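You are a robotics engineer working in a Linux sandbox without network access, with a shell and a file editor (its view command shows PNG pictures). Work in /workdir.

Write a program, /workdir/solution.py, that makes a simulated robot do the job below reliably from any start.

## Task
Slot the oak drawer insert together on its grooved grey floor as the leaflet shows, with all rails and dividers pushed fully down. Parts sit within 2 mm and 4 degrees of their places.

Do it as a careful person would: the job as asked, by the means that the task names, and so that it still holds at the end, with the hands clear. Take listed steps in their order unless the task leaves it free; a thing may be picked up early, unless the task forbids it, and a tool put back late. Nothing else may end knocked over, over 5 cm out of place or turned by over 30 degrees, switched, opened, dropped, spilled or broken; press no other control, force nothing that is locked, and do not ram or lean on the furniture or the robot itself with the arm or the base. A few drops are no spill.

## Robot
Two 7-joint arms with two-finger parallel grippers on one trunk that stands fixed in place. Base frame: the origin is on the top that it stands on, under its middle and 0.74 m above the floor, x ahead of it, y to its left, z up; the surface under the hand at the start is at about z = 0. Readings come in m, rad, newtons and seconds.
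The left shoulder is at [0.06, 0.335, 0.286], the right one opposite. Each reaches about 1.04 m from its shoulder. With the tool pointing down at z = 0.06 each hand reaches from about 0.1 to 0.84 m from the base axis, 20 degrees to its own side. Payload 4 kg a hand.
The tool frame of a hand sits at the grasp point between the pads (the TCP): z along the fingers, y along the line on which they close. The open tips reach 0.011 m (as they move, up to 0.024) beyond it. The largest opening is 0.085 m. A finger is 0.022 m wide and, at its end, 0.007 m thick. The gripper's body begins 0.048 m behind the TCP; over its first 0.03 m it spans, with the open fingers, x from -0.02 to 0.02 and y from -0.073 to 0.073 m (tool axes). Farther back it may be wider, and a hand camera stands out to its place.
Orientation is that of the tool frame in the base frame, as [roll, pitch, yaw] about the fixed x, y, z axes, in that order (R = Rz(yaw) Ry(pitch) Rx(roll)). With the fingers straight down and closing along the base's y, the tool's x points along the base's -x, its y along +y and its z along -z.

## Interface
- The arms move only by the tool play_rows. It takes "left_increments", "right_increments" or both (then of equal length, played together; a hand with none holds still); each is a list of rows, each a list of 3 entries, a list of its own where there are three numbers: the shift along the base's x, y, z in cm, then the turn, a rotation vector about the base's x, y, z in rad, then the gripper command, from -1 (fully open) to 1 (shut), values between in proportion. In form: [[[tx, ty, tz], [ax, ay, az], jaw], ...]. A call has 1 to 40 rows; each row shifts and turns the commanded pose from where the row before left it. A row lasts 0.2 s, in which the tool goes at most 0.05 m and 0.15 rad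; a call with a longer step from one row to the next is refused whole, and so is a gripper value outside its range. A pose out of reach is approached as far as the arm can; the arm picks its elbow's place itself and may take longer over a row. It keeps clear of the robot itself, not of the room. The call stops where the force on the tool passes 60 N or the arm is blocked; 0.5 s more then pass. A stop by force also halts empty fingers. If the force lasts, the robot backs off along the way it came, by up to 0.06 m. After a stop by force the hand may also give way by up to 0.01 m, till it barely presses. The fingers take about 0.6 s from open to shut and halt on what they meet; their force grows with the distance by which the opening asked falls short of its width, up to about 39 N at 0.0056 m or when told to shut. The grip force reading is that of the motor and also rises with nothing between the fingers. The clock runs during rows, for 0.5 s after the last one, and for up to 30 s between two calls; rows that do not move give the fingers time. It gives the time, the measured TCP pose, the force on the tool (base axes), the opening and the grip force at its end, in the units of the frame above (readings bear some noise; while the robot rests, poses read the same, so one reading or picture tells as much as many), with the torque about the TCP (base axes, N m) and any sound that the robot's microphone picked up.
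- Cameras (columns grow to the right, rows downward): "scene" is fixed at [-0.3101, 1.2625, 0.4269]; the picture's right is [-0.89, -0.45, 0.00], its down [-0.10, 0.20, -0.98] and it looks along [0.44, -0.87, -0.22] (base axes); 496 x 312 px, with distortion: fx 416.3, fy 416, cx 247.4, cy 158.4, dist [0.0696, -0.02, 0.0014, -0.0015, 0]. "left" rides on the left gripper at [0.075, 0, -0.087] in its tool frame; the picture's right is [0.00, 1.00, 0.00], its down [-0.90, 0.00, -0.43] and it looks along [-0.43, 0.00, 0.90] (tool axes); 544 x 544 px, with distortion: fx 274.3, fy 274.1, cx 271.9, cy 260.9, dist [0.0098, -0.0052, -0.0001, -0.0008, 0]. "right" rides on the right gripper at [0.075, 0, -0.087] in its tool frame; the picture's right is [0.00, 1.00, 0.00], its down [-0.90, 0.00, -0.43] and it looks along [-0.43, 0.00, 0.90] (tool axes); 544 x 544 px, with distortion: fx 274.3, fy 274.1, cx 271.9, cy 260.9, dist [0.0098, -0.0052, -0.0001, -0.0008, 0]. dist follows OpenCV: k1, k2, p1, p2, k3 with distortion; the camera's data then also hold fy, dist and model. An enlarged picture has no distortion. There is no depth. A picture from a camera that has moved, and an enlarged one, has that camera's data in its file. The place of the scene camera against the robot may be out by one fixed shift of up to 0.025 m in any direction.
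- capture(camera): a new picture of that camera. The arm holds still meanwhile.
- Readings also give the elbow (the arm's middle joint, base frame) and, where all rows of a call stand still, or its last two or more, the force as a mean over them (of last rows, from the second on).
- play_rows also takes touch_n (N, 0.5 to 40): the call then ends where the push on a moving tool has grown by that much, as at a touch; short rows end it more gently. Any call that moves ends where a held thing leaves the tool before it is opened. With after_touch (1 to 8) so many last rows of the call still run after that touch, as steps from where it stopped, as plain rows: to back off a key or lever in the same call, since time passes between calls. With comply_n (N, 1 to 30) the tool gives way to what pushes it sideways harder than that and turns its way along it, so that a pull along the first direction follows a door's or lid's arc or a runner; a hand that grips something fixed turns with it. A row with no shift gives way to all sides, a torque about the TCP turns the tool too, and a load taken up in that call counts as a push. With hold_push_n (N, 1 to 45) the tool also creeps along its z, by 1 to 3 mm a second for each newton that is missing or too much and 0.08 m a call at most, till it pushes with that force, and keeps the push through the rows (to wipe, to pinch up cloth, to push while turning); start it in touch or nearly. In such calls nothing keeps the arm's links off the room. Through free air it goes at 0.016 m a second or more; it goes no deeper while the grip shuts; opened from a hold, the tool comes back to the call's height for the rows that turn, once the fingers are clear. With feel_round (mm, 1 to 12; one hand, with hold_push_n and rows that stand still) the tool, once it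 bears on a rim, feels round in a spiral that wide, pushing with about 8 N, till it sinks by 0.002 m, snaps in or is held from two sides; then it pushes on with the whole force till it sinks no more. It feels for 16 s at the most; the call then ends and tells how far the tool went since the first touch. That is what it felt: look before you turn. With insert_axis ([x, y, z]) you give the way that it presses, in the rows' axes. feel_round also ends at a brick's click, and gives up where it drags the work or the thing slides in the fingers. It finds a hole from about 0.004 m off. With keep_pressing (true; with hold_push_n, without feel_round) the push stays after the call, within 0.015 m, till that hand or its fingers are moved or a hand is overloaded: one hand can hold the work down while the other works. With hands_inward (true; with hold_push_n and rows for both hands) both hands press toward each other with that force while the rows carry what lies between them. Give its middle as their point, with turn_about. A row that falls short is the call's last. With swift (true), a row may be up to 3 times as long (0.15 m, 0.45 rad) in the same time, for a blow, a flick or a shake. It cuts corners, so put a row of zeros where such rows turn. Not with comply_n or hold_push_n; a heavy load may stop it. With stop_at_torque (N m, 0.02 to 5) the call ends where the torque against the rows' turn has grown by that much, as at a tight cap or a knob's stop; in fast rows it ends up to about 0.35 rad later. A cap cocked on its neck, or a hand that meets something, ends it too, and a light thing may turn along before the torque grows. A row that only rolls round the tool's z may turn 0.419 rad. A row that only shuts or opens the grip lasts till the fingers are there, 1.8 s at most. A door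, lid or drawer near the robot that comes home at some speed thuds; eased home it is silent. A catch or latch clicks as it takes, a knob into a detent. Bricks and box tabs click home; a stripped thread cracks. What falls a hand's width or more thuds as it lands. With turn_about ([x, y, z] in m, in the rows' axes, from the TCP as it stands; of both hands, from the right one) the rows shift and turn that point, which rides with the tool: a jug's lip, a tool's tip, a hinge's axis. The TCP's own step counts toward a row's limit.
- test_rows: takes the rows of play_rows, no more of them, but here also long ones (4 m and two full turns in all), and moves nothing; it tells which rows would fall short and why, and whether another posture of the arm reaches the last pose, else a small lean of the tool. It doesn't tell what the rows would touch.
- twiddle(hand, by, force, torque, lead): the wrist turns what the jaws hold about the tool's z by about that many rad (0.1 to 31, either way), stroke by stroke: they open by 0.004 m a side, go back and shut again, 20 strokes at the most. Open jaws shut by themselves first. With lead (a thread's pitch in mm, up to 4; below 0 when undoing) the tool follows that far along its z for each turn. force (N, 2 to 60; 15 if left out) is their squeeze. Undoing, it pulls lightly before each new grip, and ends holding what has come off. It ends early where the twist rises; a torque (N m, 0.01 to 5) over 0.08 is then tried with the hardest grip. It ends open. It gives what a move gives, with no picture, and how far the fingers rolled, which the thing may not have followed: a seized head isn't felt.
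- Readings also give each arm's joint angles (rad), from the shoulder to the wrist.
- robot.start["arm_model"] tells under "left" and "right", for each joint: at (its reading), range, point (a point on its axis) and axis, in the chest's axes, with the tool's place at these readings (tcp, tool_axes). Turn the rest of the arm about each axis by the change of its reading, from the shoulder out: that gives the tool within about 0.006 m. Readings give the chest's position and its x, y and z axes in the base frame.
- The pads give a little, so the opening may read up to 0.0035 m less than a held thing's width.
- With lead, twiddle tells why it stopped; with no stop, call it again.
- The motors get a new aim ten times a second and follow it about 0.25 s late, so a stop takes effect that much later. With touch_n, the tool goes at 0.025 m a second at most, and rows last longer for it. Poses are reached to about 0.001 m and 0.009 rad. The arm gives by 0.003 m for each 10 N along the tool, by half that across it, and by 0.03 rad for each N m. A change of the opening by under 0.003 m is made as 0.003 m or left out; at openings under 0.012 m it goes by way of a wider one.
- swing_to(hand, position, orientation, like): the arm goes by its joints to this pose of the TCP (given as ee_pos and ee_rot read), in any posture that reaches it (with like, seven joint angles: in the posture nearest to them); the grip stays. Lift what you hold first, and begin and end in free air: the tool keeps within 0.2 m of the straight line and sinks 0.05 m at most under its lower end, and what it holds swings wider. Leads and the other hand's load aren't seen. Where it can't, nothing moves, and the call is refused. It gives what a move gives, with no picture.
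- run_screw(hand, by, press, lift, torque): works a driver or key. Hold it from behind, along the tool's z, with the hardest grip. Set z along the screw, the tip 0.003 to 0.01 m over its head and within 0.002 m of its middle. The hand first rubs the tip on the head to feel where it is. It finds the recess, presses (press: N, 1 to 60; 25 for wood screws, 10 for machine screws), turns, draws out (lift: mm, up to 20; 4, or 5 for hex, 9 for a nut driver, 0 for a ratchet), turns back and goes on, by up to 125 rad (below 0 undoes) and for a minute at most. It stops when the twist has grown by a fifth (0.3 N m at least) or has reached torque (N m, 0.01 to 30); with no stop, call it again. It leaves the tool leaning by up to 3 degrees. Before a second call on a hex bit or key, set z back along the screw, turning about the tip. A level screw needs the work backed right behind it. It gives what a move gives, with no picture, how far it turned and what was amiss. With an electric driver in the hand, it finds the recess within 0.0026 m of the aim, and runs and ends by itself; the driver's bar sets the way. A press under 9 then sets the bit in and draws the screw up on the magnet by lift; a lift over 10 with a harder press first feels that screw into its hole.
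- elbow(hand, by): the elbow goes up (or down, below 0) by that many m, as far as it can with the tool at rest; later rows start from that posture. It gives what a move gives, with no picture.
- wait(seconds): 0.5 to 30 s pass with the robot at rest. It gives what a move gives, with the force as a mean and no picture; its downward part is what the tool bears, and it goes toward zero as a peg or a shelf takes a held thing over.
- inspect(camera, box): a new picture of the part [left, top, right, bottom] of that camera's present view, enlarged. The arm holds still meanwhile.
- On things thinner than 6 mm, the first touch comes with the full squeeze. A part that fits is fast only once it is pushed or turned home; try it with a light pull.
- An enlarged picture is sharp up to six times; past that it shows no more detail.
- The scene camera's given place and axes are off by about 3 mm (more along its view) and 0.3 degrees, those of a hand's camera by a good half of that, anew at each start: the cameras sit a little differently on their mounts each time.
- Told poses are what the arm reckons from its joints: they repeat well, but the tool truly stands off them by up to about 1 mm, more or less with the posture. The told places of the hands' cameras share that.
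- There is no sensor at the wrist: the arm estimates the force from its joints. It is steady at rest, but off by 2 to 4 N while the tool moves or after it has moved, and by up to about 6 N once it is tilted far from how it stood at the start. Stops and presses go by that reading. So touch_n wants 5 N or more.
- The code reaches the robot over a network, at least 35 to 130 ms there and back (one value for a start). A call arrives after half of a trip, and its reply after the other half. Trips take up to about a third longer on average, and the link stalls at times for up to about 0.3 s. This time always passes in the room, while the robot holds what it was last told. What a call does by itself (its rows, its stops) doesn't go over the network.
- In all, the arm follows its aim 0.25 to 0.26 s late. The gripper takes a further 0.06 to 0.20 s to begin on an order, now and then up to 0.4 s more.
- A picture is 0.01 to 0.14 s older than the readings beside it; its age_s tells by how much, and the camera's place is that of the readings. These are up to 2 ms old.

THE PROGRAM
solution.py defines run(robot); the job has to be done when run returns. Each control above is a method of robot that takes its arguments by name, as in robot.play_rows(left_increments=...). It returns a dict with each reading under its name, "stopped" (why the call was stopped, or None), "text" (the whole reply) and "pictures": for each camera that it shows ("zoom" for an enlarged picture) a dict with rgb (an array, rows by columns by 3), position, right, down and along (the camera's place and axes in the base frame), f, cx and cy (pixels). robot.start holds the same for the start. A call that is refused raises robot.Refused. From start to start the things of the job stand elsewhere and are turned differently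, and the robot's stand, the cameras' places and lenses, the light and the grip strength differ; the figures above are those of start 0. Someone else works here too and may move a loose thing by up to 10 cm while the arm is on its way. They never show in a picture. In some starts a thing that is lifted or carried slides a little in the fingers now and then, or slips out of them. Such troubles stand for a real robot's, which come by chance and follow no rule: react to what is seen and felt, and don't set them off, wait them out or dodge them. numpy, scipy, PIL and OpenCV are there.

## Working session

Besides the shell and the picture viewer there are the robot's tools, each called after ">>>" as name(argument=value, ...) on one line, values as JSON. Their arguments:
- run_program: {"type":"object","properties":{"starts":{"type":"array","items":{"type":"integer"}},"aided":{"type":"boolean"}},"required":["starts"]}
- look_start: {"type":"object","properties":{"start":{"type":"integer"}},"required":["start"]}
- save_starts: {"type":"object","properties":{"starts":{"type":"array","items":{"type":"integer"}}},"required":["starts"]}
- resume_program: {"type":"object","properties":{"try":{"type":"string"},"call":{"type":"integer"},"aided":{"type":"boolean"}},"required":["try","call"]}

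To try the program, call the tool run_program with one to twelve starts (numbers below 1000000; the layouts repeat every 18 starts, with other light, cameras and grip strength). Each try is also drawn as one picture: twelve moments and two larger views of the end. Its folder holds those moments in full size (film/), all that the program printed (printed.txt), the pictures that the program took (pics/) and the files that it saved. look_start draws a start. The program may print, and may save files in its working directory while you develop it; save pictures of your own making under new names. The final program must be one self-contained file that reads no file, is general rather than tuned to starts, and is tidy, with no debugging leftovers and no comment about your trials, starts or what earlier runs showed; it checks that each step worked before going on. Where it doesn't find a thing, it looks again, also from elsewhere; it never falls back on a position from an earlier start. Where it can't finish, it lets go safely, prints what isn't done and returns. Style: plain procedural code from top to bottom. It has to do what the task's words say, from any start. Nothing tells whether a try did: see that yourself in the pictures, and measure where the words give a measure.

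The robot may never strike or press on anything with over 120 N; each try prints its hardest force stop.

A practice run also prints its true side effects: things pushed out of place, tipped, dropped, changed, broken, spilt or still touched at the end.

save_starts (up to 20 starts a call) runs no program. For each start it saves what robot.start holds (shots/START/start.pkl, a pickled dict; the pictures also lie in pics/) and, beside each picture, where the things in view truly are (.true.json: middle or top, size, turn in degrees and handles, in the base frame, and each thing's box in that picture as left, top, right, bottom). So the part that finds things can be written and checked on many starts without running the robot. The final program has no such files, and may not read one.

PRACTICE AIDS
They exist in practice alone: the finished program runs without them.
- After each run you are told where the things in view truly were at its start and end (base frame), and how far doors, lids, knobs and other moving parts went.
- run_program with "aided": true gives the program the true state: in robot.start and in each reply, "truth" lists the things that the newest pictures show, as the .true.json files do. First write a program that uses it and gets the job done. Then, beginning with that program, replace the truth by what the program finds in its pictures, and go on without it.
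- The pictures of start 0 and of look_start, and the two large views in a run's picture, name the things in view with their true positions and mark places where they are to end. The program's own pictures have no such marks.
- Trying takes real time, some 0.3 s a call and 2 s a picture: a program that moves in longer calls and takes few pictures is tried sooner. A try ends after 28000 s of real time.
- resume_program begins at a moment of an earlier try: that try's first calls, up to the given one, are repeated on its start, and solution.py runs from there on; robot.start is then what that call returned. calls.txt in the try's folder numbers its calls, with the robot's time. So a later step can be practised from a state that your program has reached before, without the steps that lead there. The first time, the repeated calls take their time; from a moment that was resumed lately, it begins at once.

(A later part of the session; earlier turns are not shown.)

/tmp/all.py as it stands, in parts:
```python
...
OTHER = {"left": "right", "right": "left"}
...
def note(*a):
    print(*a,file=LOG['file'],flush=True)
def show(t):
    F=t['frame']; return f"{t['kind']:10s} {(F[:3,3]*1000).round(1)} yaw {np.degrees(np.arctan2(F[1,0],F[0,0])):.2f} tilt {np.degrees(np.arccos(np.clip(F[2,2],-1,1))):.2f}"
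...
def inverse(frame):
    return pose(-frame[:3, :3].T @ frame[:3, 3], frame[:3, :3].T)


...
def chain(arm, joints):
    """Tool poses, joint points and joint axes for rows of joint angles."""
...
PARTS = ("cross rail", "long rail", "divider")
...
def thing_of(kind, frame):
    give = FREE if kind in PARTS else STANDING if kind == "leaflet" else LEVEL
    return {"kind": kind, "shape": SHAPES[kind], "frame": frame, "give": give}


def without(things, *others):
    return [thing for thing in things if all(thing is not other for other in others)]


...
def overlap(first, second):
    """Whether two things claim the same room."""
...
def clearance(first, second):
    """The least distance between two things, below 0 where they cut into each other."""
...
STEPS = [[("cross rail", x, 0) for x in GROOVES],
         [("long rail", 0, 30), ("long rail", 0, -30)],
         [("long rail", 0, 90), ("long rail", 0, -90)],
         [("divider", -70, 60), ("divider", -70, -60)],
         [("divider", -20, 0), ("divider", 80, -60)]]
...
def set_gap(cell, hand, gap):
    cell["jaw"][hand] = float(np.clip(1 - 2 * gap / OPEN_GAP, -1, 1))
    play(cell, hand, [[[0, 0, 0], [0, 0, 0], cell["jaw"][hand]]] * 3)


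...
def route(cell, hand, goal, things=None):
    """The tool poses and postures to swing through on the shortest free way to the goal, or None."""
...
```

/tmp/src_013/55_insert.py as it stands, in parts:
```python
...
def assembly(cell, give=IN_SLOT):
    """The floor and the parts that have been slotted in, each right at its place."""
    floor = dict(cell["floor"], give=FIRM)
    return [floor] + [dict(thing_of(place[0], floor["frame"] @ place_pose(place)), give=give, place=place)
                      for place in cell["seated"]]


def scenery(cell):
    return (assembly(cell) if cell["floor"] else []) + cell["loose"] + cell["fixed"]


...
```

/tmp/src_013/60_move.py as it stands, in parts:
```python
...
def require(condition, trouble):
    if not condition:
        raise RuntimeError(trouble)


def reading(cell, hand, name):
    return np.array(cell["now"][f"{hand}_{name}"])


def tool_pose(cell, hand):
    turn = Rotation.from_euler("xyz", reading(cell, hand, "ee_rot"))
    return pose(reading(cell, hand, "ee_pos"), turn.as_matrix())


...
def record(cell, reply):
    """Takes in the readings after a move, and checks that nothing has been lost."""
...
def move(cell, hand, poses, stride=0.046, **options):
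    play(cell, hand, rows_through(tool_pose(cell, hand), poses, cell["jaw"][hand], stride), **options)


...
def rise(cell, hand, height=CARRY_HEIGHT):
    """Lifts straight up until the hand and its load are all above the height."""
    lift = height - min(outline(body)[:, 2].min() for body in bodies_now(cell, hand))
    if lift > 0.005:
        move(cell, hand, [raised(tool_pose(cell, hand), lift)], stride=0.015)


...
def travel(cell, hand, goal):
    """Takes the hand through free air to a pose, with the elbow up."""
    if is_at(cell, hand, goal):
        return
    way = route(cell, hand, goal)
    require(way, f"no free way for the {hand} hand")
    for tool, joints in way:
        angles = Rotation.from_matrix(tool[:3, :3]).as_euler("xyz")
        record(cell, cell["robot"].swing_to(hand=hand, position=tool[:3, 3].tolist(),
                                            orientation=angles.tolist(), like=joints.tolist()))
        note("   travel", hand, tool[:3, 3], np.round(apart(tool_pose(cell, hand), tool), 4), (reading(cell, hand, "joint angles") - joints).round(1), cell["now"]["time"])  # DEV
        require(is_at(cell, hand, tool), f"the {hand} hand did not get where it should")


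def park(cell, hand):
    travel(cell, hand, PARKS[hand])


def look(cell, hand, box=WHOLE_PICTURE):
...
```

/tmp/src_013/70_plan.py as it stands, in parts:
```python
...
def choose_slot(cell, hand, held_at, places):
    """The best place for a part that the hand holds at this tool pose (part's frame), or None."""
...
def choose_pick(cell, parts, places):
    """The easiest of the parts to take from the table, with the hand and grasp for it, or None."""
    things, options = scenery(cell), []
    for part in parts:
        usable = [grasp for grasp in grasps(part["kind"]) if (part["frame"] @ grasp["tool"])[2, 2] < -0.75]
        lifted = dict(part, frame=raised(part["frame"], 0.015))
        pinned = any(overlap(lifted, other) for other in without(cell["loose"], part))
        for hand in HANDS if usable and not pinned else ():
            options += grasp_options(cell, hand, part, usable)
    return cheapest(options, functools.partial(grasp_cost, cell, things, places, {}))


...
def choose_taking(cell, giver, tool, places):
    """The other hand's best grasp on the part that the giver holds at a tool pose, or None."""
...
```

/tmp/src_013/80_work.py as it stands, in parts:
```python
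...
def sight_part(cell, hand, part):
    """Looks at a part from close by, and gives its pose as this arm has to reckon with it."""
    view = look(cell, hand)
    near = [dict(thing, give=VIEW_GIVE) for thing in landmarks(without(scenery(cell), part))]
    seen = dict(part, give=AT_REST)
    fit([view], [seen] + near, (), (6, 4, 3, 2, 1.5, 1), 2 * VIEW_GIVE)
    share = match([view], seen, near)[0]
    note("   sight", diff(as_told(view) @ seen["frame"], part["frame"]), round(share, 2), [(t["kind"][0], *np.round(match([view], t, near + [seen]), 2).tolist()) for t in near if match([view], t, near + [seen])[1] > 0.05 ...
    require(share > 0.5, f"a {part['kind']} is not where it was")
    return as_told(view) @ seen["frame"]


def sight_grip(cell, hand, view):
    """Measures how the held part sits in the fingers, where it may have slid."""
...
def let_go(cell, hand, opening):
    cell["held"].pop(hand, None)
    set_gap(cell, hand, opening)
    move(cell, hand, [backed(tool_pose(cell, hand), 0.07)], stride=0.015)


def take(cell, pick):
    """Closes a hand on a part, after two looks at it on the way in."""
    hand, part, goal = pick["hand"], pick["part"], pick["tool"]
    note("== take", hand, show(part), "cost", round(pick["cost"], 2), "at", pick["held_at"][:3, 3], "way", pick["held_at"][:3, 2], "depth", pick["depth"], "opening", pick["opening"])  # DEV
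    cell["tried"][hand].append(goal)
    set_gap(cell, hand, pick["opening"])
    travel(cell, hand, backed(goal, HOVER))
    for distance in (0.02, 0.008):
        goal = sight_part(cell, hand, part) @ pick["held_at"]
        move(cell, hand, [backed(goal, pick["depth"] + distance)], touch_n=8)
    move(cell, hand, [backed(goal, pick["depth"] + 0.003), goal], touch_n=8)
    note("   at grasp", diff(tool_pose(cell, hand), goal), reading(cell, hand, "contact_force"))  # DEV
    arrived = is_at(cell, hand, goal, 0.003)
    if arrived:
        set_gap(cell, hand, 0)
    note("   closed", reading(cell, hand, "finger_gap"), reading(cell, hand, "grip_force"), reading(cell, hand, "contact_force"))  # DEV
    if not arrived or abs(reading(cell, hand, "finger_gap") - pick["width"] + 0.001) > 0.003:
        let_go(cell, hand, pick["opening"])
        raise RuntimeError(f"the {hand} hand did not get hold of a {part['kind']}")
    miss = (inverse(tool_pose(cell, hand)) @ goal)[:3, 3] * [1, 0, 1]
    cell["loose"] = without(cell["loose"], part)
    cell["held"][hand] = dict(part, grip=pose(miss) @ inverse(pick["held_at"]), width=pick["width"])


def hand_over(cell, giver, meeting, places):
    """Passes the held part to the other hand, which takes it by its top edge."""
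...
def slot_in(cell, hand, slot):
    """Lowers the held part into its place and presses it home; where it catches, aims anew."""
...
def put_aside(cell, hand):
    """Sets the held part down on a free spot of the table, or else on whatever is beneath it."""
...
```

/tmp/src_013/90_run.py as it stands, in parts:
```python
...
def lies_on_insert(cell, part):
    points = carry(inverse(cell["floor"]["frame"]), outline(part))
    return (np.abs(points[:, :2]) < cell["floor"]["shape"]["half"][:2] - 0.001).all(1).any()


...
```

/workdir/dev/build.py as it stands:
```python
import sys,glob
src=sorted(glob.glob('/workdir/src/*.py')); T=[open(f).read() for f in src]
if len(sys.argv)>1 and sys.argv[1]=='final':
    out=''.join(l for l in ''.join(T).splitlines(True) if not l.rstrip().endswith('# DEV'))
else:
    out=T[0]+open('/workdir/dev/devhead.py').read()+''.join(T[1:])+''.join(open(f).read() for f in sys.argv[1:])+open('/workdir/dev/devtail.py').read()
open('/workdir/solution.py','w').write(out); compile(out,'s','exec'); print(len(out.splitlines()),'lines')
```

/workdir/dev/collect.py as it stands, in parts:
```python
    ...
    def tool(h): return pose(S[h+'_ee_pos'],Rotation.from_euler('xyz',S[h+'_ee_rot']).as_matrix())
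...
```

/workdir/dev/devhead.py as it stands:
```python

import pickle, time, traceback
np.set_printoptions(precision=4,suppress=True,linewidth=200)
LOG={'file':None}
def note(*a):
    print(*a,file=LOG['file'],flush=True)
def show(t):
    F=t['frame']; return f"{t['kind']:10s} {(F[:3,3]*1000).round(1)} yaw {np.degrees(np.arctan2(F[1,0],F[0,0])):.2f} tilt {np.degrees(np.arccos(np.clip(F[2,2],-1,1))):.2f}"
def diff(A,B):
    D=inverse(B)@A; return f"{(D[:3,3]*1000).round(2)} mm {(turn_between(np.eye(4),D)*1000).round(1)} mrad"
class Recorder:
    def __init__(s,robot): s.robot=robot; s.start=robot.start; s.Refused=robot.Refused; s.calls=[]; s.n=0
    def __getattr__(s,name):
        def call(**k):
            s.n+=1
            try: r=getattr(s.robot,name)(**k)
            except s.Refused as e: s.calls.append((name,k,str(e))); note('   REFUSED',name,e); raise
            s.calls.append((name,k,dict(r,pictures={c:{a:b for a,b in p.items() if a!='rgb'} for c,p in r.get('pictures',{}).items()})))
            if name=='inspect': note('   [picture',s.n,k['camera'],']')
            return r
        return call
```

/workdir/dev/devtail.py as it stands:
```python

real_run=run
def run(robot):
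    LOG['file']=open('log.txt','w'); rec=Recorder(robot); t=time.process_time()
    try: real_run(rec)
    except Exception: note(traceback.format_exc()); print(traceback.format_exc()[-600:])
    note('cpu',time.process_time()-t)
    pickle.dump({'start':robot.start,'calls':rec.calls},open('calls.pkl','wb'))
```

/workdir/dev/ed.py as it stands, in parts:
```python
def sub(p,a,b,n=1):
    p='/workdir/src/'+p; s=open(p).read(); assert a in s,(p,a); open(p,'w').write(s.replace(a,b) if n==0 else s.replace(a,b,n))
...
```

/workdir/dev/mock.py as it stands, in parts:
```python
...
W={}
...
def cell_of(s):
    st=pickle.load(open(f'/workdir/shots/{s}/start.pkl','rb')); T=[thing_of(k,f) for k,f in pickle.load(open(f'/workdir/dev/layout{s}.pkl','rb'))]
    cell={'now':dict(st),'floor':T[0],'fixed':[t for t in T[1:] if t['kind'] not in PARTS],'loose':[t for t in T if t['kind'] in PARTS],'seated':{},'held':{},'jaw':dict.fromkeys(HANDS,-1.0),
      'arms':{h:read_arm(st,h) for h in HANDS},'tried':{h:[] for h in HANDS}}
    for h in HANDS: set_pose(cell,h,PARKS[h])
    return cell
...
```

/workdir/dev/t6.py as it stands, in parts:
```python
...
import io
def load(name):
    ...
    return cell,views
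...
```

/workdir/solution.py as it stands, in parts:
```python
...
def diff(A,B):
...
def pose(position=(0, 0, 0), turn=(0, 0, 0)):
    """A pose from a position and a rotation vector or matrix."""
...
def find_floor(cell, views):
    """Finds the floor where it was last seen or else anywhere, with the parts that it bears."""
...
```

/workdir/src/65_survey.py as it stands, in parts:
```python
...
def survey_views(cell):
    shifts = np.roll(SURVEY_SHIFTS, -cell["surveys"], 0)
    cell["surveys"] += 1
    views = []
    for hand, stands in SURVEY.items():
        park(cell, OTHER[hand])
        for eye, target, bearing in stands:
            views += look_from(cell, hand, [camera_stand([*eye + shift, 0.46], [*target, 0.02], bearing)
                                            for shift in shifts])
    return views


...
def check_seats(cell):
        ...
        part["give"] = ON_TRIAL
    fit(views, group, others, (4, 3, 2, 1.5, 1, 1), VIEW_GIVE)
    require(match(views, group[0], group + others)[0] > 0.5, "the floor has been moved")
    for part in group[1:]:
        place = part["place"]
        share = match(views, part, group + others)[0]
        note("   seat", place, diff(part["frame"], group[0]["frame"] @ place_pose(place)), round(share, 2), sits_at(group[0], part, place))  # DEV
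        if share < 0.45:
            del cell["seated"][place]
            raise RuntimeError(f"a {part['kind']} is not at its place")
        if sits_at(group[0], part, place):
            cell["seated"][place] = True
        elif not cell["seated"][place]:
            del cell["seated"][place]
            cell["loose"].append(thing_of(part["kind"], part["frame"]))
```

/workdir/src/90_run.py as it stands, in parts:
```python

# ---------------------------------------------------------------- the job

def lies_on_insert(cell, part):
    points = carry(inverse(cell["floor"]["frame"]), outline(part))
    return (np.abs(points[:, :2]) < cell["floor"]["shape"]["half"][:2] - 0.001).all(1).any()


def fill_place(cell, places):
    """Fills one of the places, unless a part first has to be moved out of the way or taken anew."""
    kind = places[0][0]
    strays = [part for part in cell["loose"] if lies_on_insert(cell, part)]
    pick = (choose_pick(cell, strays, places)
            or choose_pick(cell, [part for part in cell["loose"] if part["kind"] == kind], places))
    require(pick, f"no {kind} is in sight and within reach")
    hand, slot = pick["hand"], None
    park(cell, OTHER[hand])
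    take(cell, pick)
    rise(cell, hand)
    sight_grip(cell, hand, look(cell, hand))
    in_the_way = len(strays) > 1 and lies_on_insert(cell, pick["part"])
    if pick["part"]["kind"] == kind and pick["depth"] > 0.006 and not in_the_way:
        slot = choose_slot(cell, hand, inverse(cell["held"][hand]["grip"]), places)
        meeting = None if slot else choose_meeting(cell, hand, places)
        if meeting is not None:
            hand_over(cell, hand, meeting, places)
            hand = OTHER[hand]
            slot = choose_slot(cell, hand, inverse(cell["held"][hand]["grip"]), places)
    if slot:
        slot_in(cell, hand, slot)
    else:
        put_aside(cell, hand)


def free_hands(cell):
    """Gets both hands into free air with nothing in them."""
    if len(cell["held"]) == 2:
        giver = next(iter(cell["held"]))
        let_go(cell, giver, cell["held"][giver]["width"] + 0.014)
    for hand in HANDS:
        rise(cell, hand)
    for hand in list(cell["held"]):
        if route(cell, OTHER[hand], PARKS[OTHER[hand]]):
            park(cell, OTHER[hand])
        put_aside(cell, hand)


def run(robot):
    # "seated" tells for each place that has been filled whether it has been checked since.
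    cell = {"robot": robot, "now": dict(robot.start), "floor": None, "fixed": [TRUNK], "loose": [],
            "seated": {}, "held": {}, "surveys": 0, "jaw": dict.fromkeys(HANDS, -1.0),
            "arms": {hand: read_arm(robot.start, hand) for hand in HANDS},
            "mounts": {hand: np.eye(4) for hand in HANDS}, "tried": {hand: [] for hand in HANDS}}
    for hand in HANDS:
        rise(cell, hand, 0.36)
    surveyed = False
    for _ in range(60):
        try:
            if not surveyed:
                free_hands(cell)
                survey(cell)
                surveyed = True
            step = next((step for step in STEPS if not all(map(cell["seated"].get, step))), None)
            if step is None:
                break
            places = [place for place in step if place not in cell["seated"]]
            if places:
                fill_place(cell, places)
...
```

View /tmp/p.png

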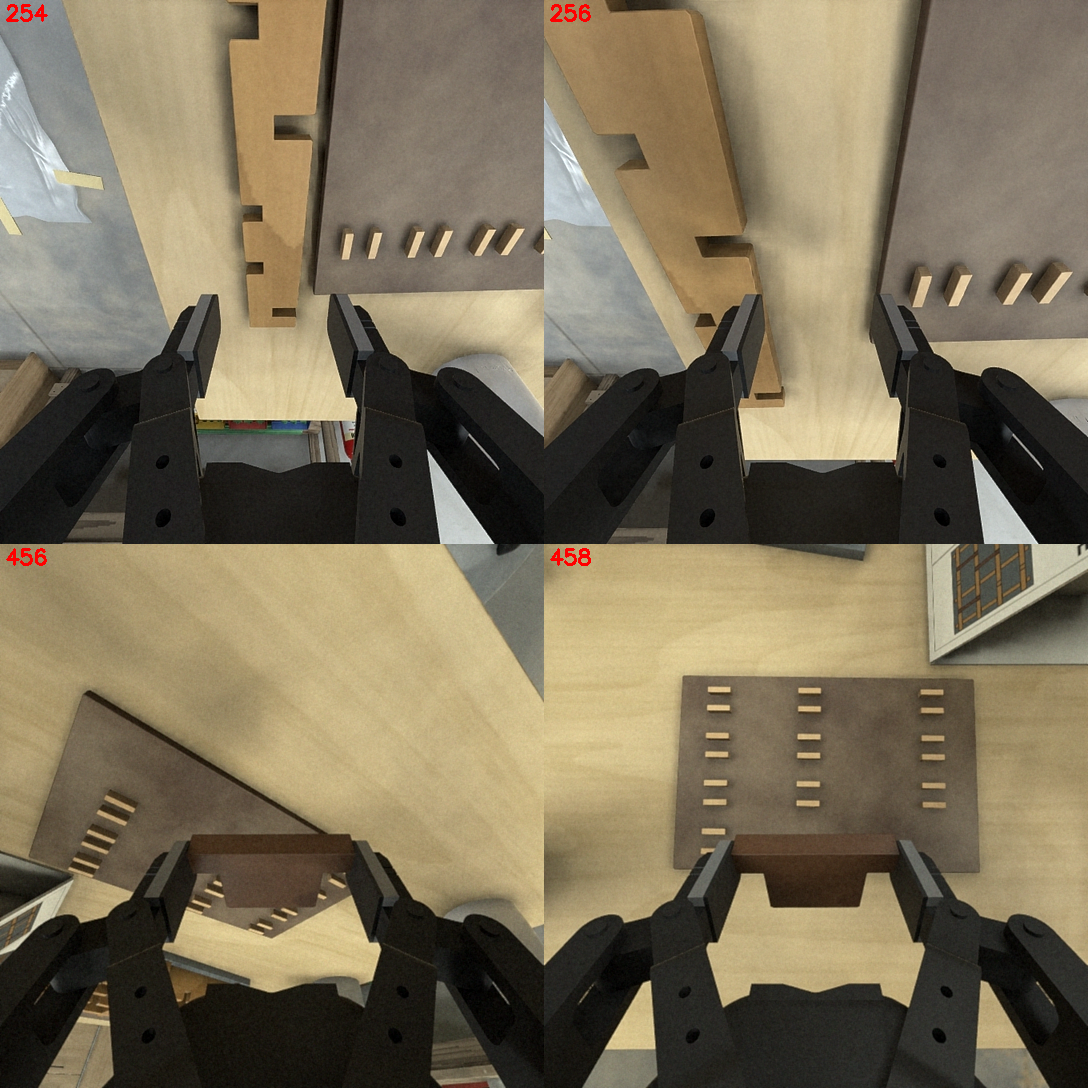

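```bash
cd /workdir; ls -l --time-style=full-iso runs/013*/log.txt runs/013*/solution.py | awk '{print $7,$9}'; cat dev/mock.py; cat dev/mockall.sh; cat > /tmp/a.py <<'E'
exec(open('/workdir/dev/t6.py').read().split("if __name__")[0])
for p in sorted(glob.glob('/tmp/set/0*.pkl')):
    name=os.path.basename(p)[:-4]; cell,views=load(name)
    if not cell['seated']: continue
    true=cell['floor']['frame'].copy(); cell['floor']['frame']=pose([0.03,0.07,0])@true@pose(turn=0.2*Z)
    try: find_floor(cell,views); print(name,len(cell['seated']),diff(cell['floor']['frame'],true))
    except RuntimeError as e: print(name,len(cell['seated']),e)
E
python3 /tmp/a.py
```

```text
04:54:41.730535712 runs/013_start18/log.txt
04:29:31.539931704 runs/013_start18/solution.py
05:01:05.974554082 runs/013_start20/log.txt
04:29:07.285629993 runs/013_start20/solution.py
04:54:38.142535541 runs/013_start22/log.txt
04:29:33.994184201 runs/013_start22/solution.py
05:26:36.378627244 runs/013_start25/log.txt
04:29:33.967143021 runs/013_start25/solution.py
04:51:41.442527093 runs/013_start28/log.txt
04:29:07.473667173 runs/013_start28/solution.py
04:51:49.494527478 runs/013_start30/log.txt
04:29:34.010294185 runs/013_start30/solution.py
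04:56:05.122539699 runs/013_start33/log.txt
04:29:08.244791972 runs/013_start33/solution.py
04:51:57.030527839 runs/013_start35/log.txt
04:29:08.108304349 runs/013_start35/solution.py
"""kinematic dry run of the planner"""
exec(open('/workdir/dev/lib.py').read())
import sys
LOG['file']=open('/tmp/mock.log','w')
def set_pose(cell,hand,T):
    cell['now'][hand+'_ee_pos']=T[:3,3]; cell['now'][hand+'_ee_rot']=Rotation.from_matrix(T[:3,:3]).as_euler('xyz')
    j=postures(cell['arms'][hand],[T])[0][0]; cell['now'][hand+'_joint angles']=j
    if hand in cell['held']: cell['held'][hand]['frame']=T@cell['held'][hand]['grip']
def move(cell,hand,poses,stride=0,**o):
    if len(poses)>2:
        r=postures(cell['arms'][hand],poses)[1].min()
        if r<0.0: print('      !! path out of reach',hand,round(r,3),poses[-1][:3,3])
    set_pose(cell,hand,poses[-1]); cell['now'][hand+'_finger_gap']=max(OPEN_GAP*(1-cell['jaw'][hand])/2,cell['held'][hand]['width'] if hand in cell['held'] else 0)
W={}
def set_gap(cell,hand,gap): cell['jaw'][hand]=1-2*gap/OPEN_GAP; cell['now'][hand+'_finger_gap']=gap or W['w']
def travel(cell,hand,goal):
    if is_at(cell,hand,goal): return
    way=route(cell,hand,goal); require(way,'no way '+hand); W['legs']=W.get('legs',[])+[len(way)]; set_pose(cell,hand,goal)
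def look(*a): return None
def sight_grip(*a): pass
def sight_part(cell,hand,part): return part['frame']
def sight_seat(cell,hand,slot): return slot['frame']@inverse(cell['held'][hand]['grip'])
def bear_down(cell,hand,seat,press): set_pose(cell,hand,seat); return 0
def put_aside(cell,hand):
    spot=choose_spot(cell,hand); require(spot,"no spot"); part=cell["held"][hand]; travel(cell,hand,raised(spot["tool"],HOVER)); set_pose(cell,hand,spot["tool"]); cell["loose"].append(thing_of(part["kind"],part["frame"])); let_go(cell,hand,spot["opening"]); W["t"].append("aside %s c9"%part["frame"][:2,3])
ohand=hand_over
def hand_over(cell,giver,meeting,places):
    W["t"].append("meet %s"%(meeting@cell["held"][giver]["grip"])[:3,3]); ohand(cell,giver,meeting,places)
otake=take
def take(cell,pick):
    W['w']=pick['width']; h=pick['held_at']; lean=np.degrees(np.arccos(np.abs(h[:3,2]).max()))
    W['t'].append(f"{pick['hand'][0]}:{'top' if pick['top'] else 'w%d'%(pick['width']*1000)} x{h[0,3]*1000:.0f} d{pick['depth']*1000:.0f} l{lean:.0f} m{(pick['opening']-pick['width'])*500:.0f} c{pick['cost']:.1f}")
    otake(cell,pick)
def cell_of(s):
    st=pickle.load(open(f'/workdir/shots/{s}/start.pkl','rb')); T=[thing_of(k,f) for k,f in pickle.load(open(f'/workdir/dev/layout{s}.pkl','rb'))]
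    cell={'now':dict(st),'floor':T[0],'fixed':[t for t in T[1:] if t['kind'] not in PARTS],'loose':[t for t in T if t['kind'] in PARTS],'seated':{},'held':{},'jaw':dict.fromkeys(HANDS,-1.0),
      'arms':{h:read_arm(st,h) for h in HANDS},'tried':{h:[] for h in HANDS}}
    for h in HANDS: set_pose(cell,h,PARKS[h])
    return cell
if __name__=='__main__':
  for s in map(int,sys.argv[1:]):
    cell=cell_of(s); t0=time.time(); out=[]
    try:
        for step in STEPS:
            while True:
                places=[p for p in step if p not in cell['seated']]
                if not places: break
                t1=time.time(); W['t']=[]; fill_place(cell,places)
                txt=' -> '.join(W['t'])
                if len(W['t'])>1 or float(txt.split('c')[-1])>1.0 or time.time()-t1>6: print('   ',places[0][0],txt,'%.0fs'%(time.time()-t1))
    except RuntimeError as e: print('   FAIL',e,W['t'])
    print('start',s,np.bincount(W.pop('legs')),'%.0fs'%(time.time()-t0),flush=True)
cd /workdir; (python3 dev/mock.py 0 1 2 3 4 5 6 7 8 > /tmp/m1.txt 2>&1 &  python3 dev/mock.py 9 10 11 12 13 14 15 16 17 > /tmp/m2.txt 2>&1; wait); cat /tmp/m1.txt /tmp/m2.txt
010_start10_206 5 [ 0.1  -0.02 -0.06] mm [ 0.2  0.3 -0.1] mrad
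010_start10_244 5 [ 0.18  0.02 -0.05] mm [0.3 0.4 0.4] mrad
010_start2_160 4 [-0.42 -0.02 -0.13] mm [ 0.1 -0.  -0.3] mrad
010_start2_280 6 [-0.12  0.01 -0.04] mm [ 0.1 -0.  -0.1] mrad
013_start18_438 10 [-0.05 -0.03 -0.07] mm [0.  0.1 0.4] mrad
013_start20_465 9 [-0.4  -0.01  0.11] mm [ 0.2  0.3 -0.4] mrad
013_start20_509 9 [ 0.27  0.   -0.  ] mm [0.3 0.2 0.2] mrad
013_start25_472 2 [-0.09 -0.02  0.21] mm [0.4 1.6 0.1] mrad
013_start25_583 4 [0.05 0.   0.29] mm [ 0.5  1.4 -0. ] mrad
013_start25_609 4 [ 0.13 -0.01  0.18] mm [ 0.5  1.6 -0.3] mrad
013_start33_260 6 [-0.07 -0.02 -0.15] mm [-0.  0.  0.] mrad
```

```bash
cd /workdir && cat > /tmp/e.py <<'E'
exec(open('/workdir/dev/ed.py').read())
sub('60_move.py','''        record(cell, cell["robot"].swing_to(hand=hand, position=tool[:3, 3].tolist(),
                                            orientation=angles.tolist(), like=joints.tolist()))
''','''        try:
            record(cell, cell["robot"].swing_to(hand=hand, position=tool[:3, 3].tolist(),
                                                orientation=angles.tolist(), like=joints.tolist()))
        except cell["robot"].Refused:
            between = np.linspace(reading(cell, hand, "joint angles"), joints, 20)[1:-1]
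            move(cell, hand, [*chain(cell["arms"][hand], between)[0], tool], stride=0.03)
''')
sub('80_work.py','require(share > 0.5, f"a {part','require(share > 0.4, f"a {part')
between('80_work.py','def hand_over(','def bear_down','''def hand_over(cell, giver, places):
    """Passes the held part to the other hand, which takes it by its top; tells whether it could."""
    for _ in range(3):
        meeting = choose_meeting(cell, giver, places)
        if meeting is None:
            break
        note("== meeting", meeting[:3, 3], meeting[:3, 2])  # DEV
        cell["tried"][giver].append(meeting)
        travel(cell, giver, meeting)
        sight_grip(cell, giver, look(cell, giver))
        pick = choose_taking(cell, giver, tool_pose(cell, giver), places)
        if pick:
            take(cell, pick)
            let_go(cell, giver, cell["held"][giver]["width"] + 0.014)
            park(cell, giver)
            return True
    return False


''')
sub('80_work.py','''    cell["loose"] = without(cell["loose"], part)
''','''    cell["loose"], cell["setbacks"] = without(cell["loose"], part), 0
''')
sub('70_plan.py','''        pinned = any(overlap(lifted, other) for other in without(cell["loose"], part))
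''','''        pinned = any(clearance(lifted, other) < -0.003
                     for other in without(things, part) if other["kind"] in PARTS)
''')
sub('55_insert.py','''def scenery(cell):''','''def unseat(cell, part):
    """Counts a part of the assembly as loose again, so that it will be taken out."""
    del cell["seated"][part["place"]]
    cell["loose"].append(thing_of(part["kind"], part["frame"]))


def scenery(cell):''')
sub('65_survey.py','''            del cell["seated"][place]
            cell["loose"].append(thing_of(part["kind"], part["frame"]))
''','''            unseat(cell, part)
''')
sub('65_survey.py','''    views = []
    for _ in range(2):
''','''    views, cell["seated"] = [], dict.fromkeys(cell["seated"], False)
    for _ in range(2):
''')
between('90_run.py','def fill_place(','def free_hands','''def beside(things, parts):
    """Those of the things that are near enough to one of the parts to keep the fingers from it."""
    return [thing for thing in without(things, *parts)
            if any(clearance(thing, part) < 0.03 for part in parts)]


def fill_place(cell, places):
    """Fills one of the places, unless a part first has to be moved out of the way or taken anew."""
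    kind = places[0][0]
    strays = [part for part in cell["loose"] if lies_on_insert(cell, part)]
    parts = strays or [part for part in cell["loose"] if part["kind"] == kind]
    pick = choose_pick(cell, parts, places) or choose_pick(cell, beside(cell["loose"], parts), places)
    if not pick:
        blockers = beside(assembly(cell)[1:], parts)
        require(blockers, f"no {kind} is in sight and within reach")
        note("== unseat", [show(p) for p in parts])  # DEV
        unseat(cell, max(blockers, key=lambda part: (PARTS.index(part["kind"]), -clearance(part, parts[0]))))
        return
    hand, slot = pick["hand"], None
    park(cell, OTHER[hand])
    take(cell, pick)
    rise(cell, hand)
    sight_grip(cell, hand, look(cell, hand))
    if pick["part"]["kind"] == kind and pick["depth"] > 0.006 and not without(strays, pick["part"]):
        slot = choose_slot(cell, hand, inverse(cell["held"][hand]["grip"]), places)
        if not slot and hand_over(cell, hand, places):
            hand = OTHER[hand]
            slot = choose_slot(cell, hand, inverse(cell["held"][hand]["grip"]), places)
    if slot:
        slot_in(cell, hand, slot)
    else:
        put_aside(cell, hand)


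''')
sub('90_run.py','''    for _ in range(60):
''','''    while cell["setbacks"] < 5 and cell["now"]["time"] < TIME_ALLOWED:
''')
sub('90_run.py','''            surveyed = False
            cell["troubles"] = cell.get("troubles", 0) + 1  # DEV
            if cell["troubles"] > 7:  # DEV
                break  # DEV
''','''            surveyed = False
            cell["setbacks"] += 1
''')
sub('90_run.py','''"surveys": 0, "jaw"''','''"surveys": 0, "setbacks": 0, "jaw"''')
sub('90_run.py','''# ---------------------------------------------------------------- the job

''','''# ---------------------------------------------------------------- the job

TIME_ALLOWED = 6000


''')
sub('90_run.py','''    # "seated" tells for each place that has been filled whether it has been checked since.
''','''    # "seated" tells for each place that has been filled whether it has been checked since;
    # "setbacks" counts the troubles since a part was last taken up.
''')
s=open('/workdir/dev/mock.py').read()
i=s.index('ohand=hand_over'); j=s.index('otake=take')
s=s[:i]+'''omeet=choose_meeting
def choose_meeting(cell,giver,places):
    meeting=omeet(cell,giver,places); W["t"].append("meet %s"%(None if meeting is None else (meeting@cell["held"][giver]["grip"])[:3,3])); return meeting
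'''+s[j:]
s=s.replace("if len(W['t'])>1 or float(","if len(W['t'])!=1 or float(")
open('/workdir/dev/mock.py','w').write(s)
E
python3 /tmp/e.py; bash dev/mockall.sh
```

```text
    divider l:w72 x0 d10 l29 m4 c4.6 -> meet [ 0.33 -0.3   0.16] -> r:top x0 d20 l0 m7 c0.3 1s
start 0 [ 0 14 12  1] 5s
start 1 [ 0 20  4] 4s
    long rail l:w45 x7 d10 l0 m7 c3.1 -> meet [0.4  0.36 0.16] -> r:top x-45 d20 l0 m7 c0.5 1s
    divider r:w72 x0 d10 l14 m7 c3.8 -> meet [ 0.4  -0.3   0.16] -> l:top x0 d12 l0 m4 c1.1 1s
start 2 [ 0 23  8] 5s
start 3 [ 0 19  7] 4s
    divider l:w72 x0 d10 l0 m7 c3.5 -> meet [ 0.4  -0.3   0.16] -> r:top x0 d12 l0 m7 c0.4 1s
start 4 [ 0 21  7] 5s
    long rail l:top x7 d20 l0 m7 c1.1 0s
    divider l:w72 x0 d10 l14 m4 c4.3 -> meet [ 0.4  -0.3   0.16] -> r:top x0 d20 l0 m7 c0.2 1s
start 5 [ 0 17 12] 4s
start 6 [ 0 19  7] 4s
    long rail l:w45 x2 d10 l14 m7 c3.4 -> meet [0.4  0.36 0.16] -> r:top x57 d20 l0 m7 c0.8 1s
start 7 [ 0 20 10] 4s
    long rail l:w45 x2 d10 l14 m7 c3.3 -> meet [0.4  0.36 0.16] -> r:top x57 d20 l0 m7 c0.8 1s
    divider l:top x6 d12 l14 m4 c1.1 1s
start 8 [ 0 18  9] 6s
start 9 [ 0 18  7] 3s
    long rail l:top x-118 d20 l0 m7 c6.1 -> meet [0.4  0.36 0.16] -> r:top x63 d20 l14 m7 c1.0 1s
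start 10 [ 0 21  8] 4s
    long rail l:w45 x7 d10 l0 m7 c3.2 -> meet [0.4  0.36 0.16] -> r:top x-45 d20 l0 m7 c0.4 1s
start 11 [ 0 18 14] 5s
    divider r:w72 x0 d10 l29 m7 c4.5 -> meet [ 0.4  -0.3   0.16] -> l:top x0 d20 l0 m7 c0.3 1s
start 12 [ 0 22  7] 4s
    divider r:w72 x0 d10 l14 m7 c3.8 -> meet [ 0.4  -0.3   0.16] -> l:top x0 d12 l0 m3 c1.3 1s
start 13 [ 0 20  7] 4s
    long rail l:w45 x7 d10 l0 m7 c3.3 -> meet [0.4  0.36 0.16] -> r:top x-45 d20 l0 m7 c0.4 1s
    divider l:w72 x0 d10 l14 m7 c3.8 -> meet [ 0.4  -0.3   0.16] -> r:top x0 d20 l0 m7 c0.0 1s
start 14 [ 0 17 17] 4s
    long rail l:w45 x-95 d7 l14 m2 c6.3 -> meet [0.4  0.36 0.16] -> r:top x7 d20 l0 m7 c0.0 1s
    divider l:w72 x0 d10 l0 m7 c3.5 -> meet [ 0.4  -0.19  0.16] -> r:top x0 d12 l0 m7 c0.4 1s
start 15 [ 0 20 12] 5s
    long rail l:w45 x7 d10 l0 m7 c3.0 -> meet [0.4  0.36 0.16] -> r:top x-45 d20 l0 m7 c0.9 1s
start 16 [ 0 13 16] 6s
    long rail l:top x103 d20 l0 m7 c1.9 0s
    long rail l:top x-45 d20 l0 m7 c1.9 0s
start 17 [ 0 17 10] 4s
```

```bash
cd /workdir && cat > dev/mock2.py <<'E'
exec(open('/workdir/dev/mock.py').read().split("if __name__")[0])
for s in map(int,sys.argv[1:]):
  rng=np.random.default_rng(s)
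  for trial in range(2):
    cell=cell_of(s); t0=time.time(); allp=[p for st in STEPS for p in st]
    n=rng.integers(7,11); cell['seated']=dict.fromkeys(allp[:n],True)
    cell['loose']=[p for p in cell['loose'] if p['kind']=='divider'][:10-n]
    while True:
        x=rng.uniform(-110,110); y=rng.choice([-60,0,60]); style=rng.choice(['flat','wall'])
        F=pose([x/1000,y/1000,0.012],np.pi/2*X*rng.choice([-1,1])) if style=='flat' else pose([x/1000,y/1000+rng.choice([-1,1])*0.017,0.0285])
        d=thing_of('divider',cell['floor']['frame']@F)
        if min(clearance(d,o) for o in assembly(cell)[1:])>0.0005: break
    cell['loose'].append(d); print('start',s,'seated',n,style,round(x),y,end=': '); out=[]
    try:
        for k in range(40):
            step=next((st for st in STEPS if any(p not in cell['seated'] for p in st)),None)
            if step is None: break
            W['t']=[]; before=set(cell['seated']); fill_place(cell,[p for p in step if p not in cell['seated']])
            out.append('-%s'%list(before-set(cell['seated']))[0][0][0] if before-set(cell['seated']) else 'aside' if any('aside' in t for t in W['t']) else '+%s'%list(set(cell['seated'])-before)[0][0][0])
    except RuntimeError as e: out.append(f'FAIL {e} {W["t"]}')
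    print(' '.join(out),'%.0fs'%(time.time()-t0),flush=True)
E
(timeout 550 python3 dev/mock2.py 0 1 2 3 4 5 6 7 8 > /tmp/m1.txt 2>&1 & timeout 550 python3 dev/mock2.py 9 10 11 12 13 14 15 16 17 > /tmp/m2.txt 2>&1; wait); cat /tmp/m1.txt /tmp/m2.txt
```

```text
start 0 seated 10 flat 80 -60: -l aside -l aside aside +l +l +d 10s
start 0 seated 7 flat -17 -60: -l aside -l aside aside +l +l +d +d +d +d 10s
start 1 seated 8 flat -81 0: -d aside -l aside -l aside aside +l +l +d +d +d +d 12s
start 1 seated 10 wall 78 -60: -l aside aside +l +d 5s
start 2 seated 10 wall -77 0: -d aside -d aside -l aside aside +l +d +d +d 13s
start 2 seated 9 flat -17 60: -d aside -l aside -l aside aside +l +l +d +d +d 14s
start 3 seated 10 flat -78 0: -d aside -d aside -d aside -l aside -l aside aside +l +l +d +d +d +d 16s
start 3 seated 10 flat 82 -60: -l aside -l aside aside +l +l aside +d 10s
start 4 seated 9 wall 82 -60: -l aside aside +l +d +d 7s
start 4 seated 10 wall -26 60: -d aside -l aside aside +l +d +d 12s
start 5 seated 9 flat -20 0: -d aside -d aside -l aside -l aside FAIL no spot ['r:w45 x0 d10 l0 m7 c6.4'] 14s
start 5 seated 7 flat -58 -60: +d +d +d +d 3s
start 6 seated 8 wall -34 0: -l aside aside +l +d +d +d 6s
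start 6 seated 9 wall -15 60: -d aside -l aside aside +l +d +d +d 11s
start 7 seated 10 flat -77 0: -d aside -d aside -d aside -l aside -l aside aside +l +l +d +d +d +d 18s
start 7 seated 7 flat -21 60: -l aside -l aside aside +l +l +d +d +d +d 13s
start 8 seated 9 flat -14 0: -d aside -l aside -l aside aside +l +l +d +d +d 14s
start 8 seated 7 flat -53 -60: +d +d +d +d 3s
start 9 seated 8 wall 79 60: -l aside aside +l +d +d +d 8s
start 9 seated 7 wall -14 -60: -l aside aside +l +d +d +d +d 8s
start 10 seated 10 wall -79 0: -d aside -d aside -l aside aside +l +d +d +d 13s
start 10 seated 7 flat 78 0: -l aside -l aside aside +l +l +d +d +d +d 11s
start 11 seated 7 flat -49 60: +d +d +d +d 3s
start 11 seated 10 flat -15 60: -d aside -d aside -l aside -l aside aside +l +l +d +d +d 20s
start 12 seated 9 flat -71 0: -d aside -d aside -l aside -l aside aside +l +l +d +d +d +d 15s
start 12 seated 7 wall 79 60: -l aside aside +l +d +d +d +d 7s
start 13 seated 10 flat 78 60: -l aside -l aside aside +l +l +d 14s
start 13 seated 10 flat 82 60: -l aside -l aside aside +l +l +d 9s
start 14 seated 7 flat -31 60: -l aside -l aside aside +l +l +d +d +d +d 12s
start 14 seated 8 wall -22 60: -d aside -l aside aside +l +d +d +d +d 11s
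start 15 seated 10 wall -9 -60: -d aside -l aside aside +l +d +d 7s
start 15 seated 10 wall -18 60: -d aside -d aside -l aside aside +l +d +d +d 12s
start 16 seated 9 wall -15 0: -d aside -l aside aside +l +d +d +d 8s
start 16 seated 9 wall 82 -60: -l aside aside +l +d +d 5s
start 17 seated 9 wall -16 0: -d aside -l aside aside +l +d +d +d 10s
start 17 seated 7 flat -71 -60: -l aside -l aside aside +l +l +d +d +d +d 14s
```

```bash
cd /workdir && cat > dev/exD.py <<'E'


# dev only: lets go of some parts over the insert, to exercise the recovery
real_slot_in = slot_in
DROPS = {}
def slot_in(cell, hand, slot):
    if not DROPS:
        DROPS['rng'] = rng = np.random.default_rng(int(abs(cell['robot'].start['left_ee_pos'][0]) * 1e4 + abs(cell['robot'].start['right_ee_pos'][1]) * 1e7))
        DROPS['at'] = {int(rng.integers(1, 7)), int(rng.integers(7, 9)), int(rng.integers(9, 11))}
    rng = DROPS['rng']
    if len(cell['seated']) in DROPS['at']:
        DROPS['at'].discard(len(cell['seated']))
        for _ in range(10):
            t = slot['tool']
            goal = pose(t[:3, 3] + [rng.uniform(-.05, .05), rng.uniform(-.06, .06), rng.uniform(.075, .11)], pose(turn=rng.uniform(-.9, .9) * Z)[:3, :3] @ t[:3, :3])
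            if route(cell, hand, goal):
                travel(cell, hand, goal)
                note('== INJECTED DROP', show(cell['held'][hand]))
                del cell['held'][hand]
                set_gap(cell, hand, 0.03)
                raise RuntimeError('injected drop')
    real_slot_in(cell, hand, slot)
E
python3 dev/build.py dev/exD.py; cp -r src /tmp/src_014
```

```text
1654 lines
```

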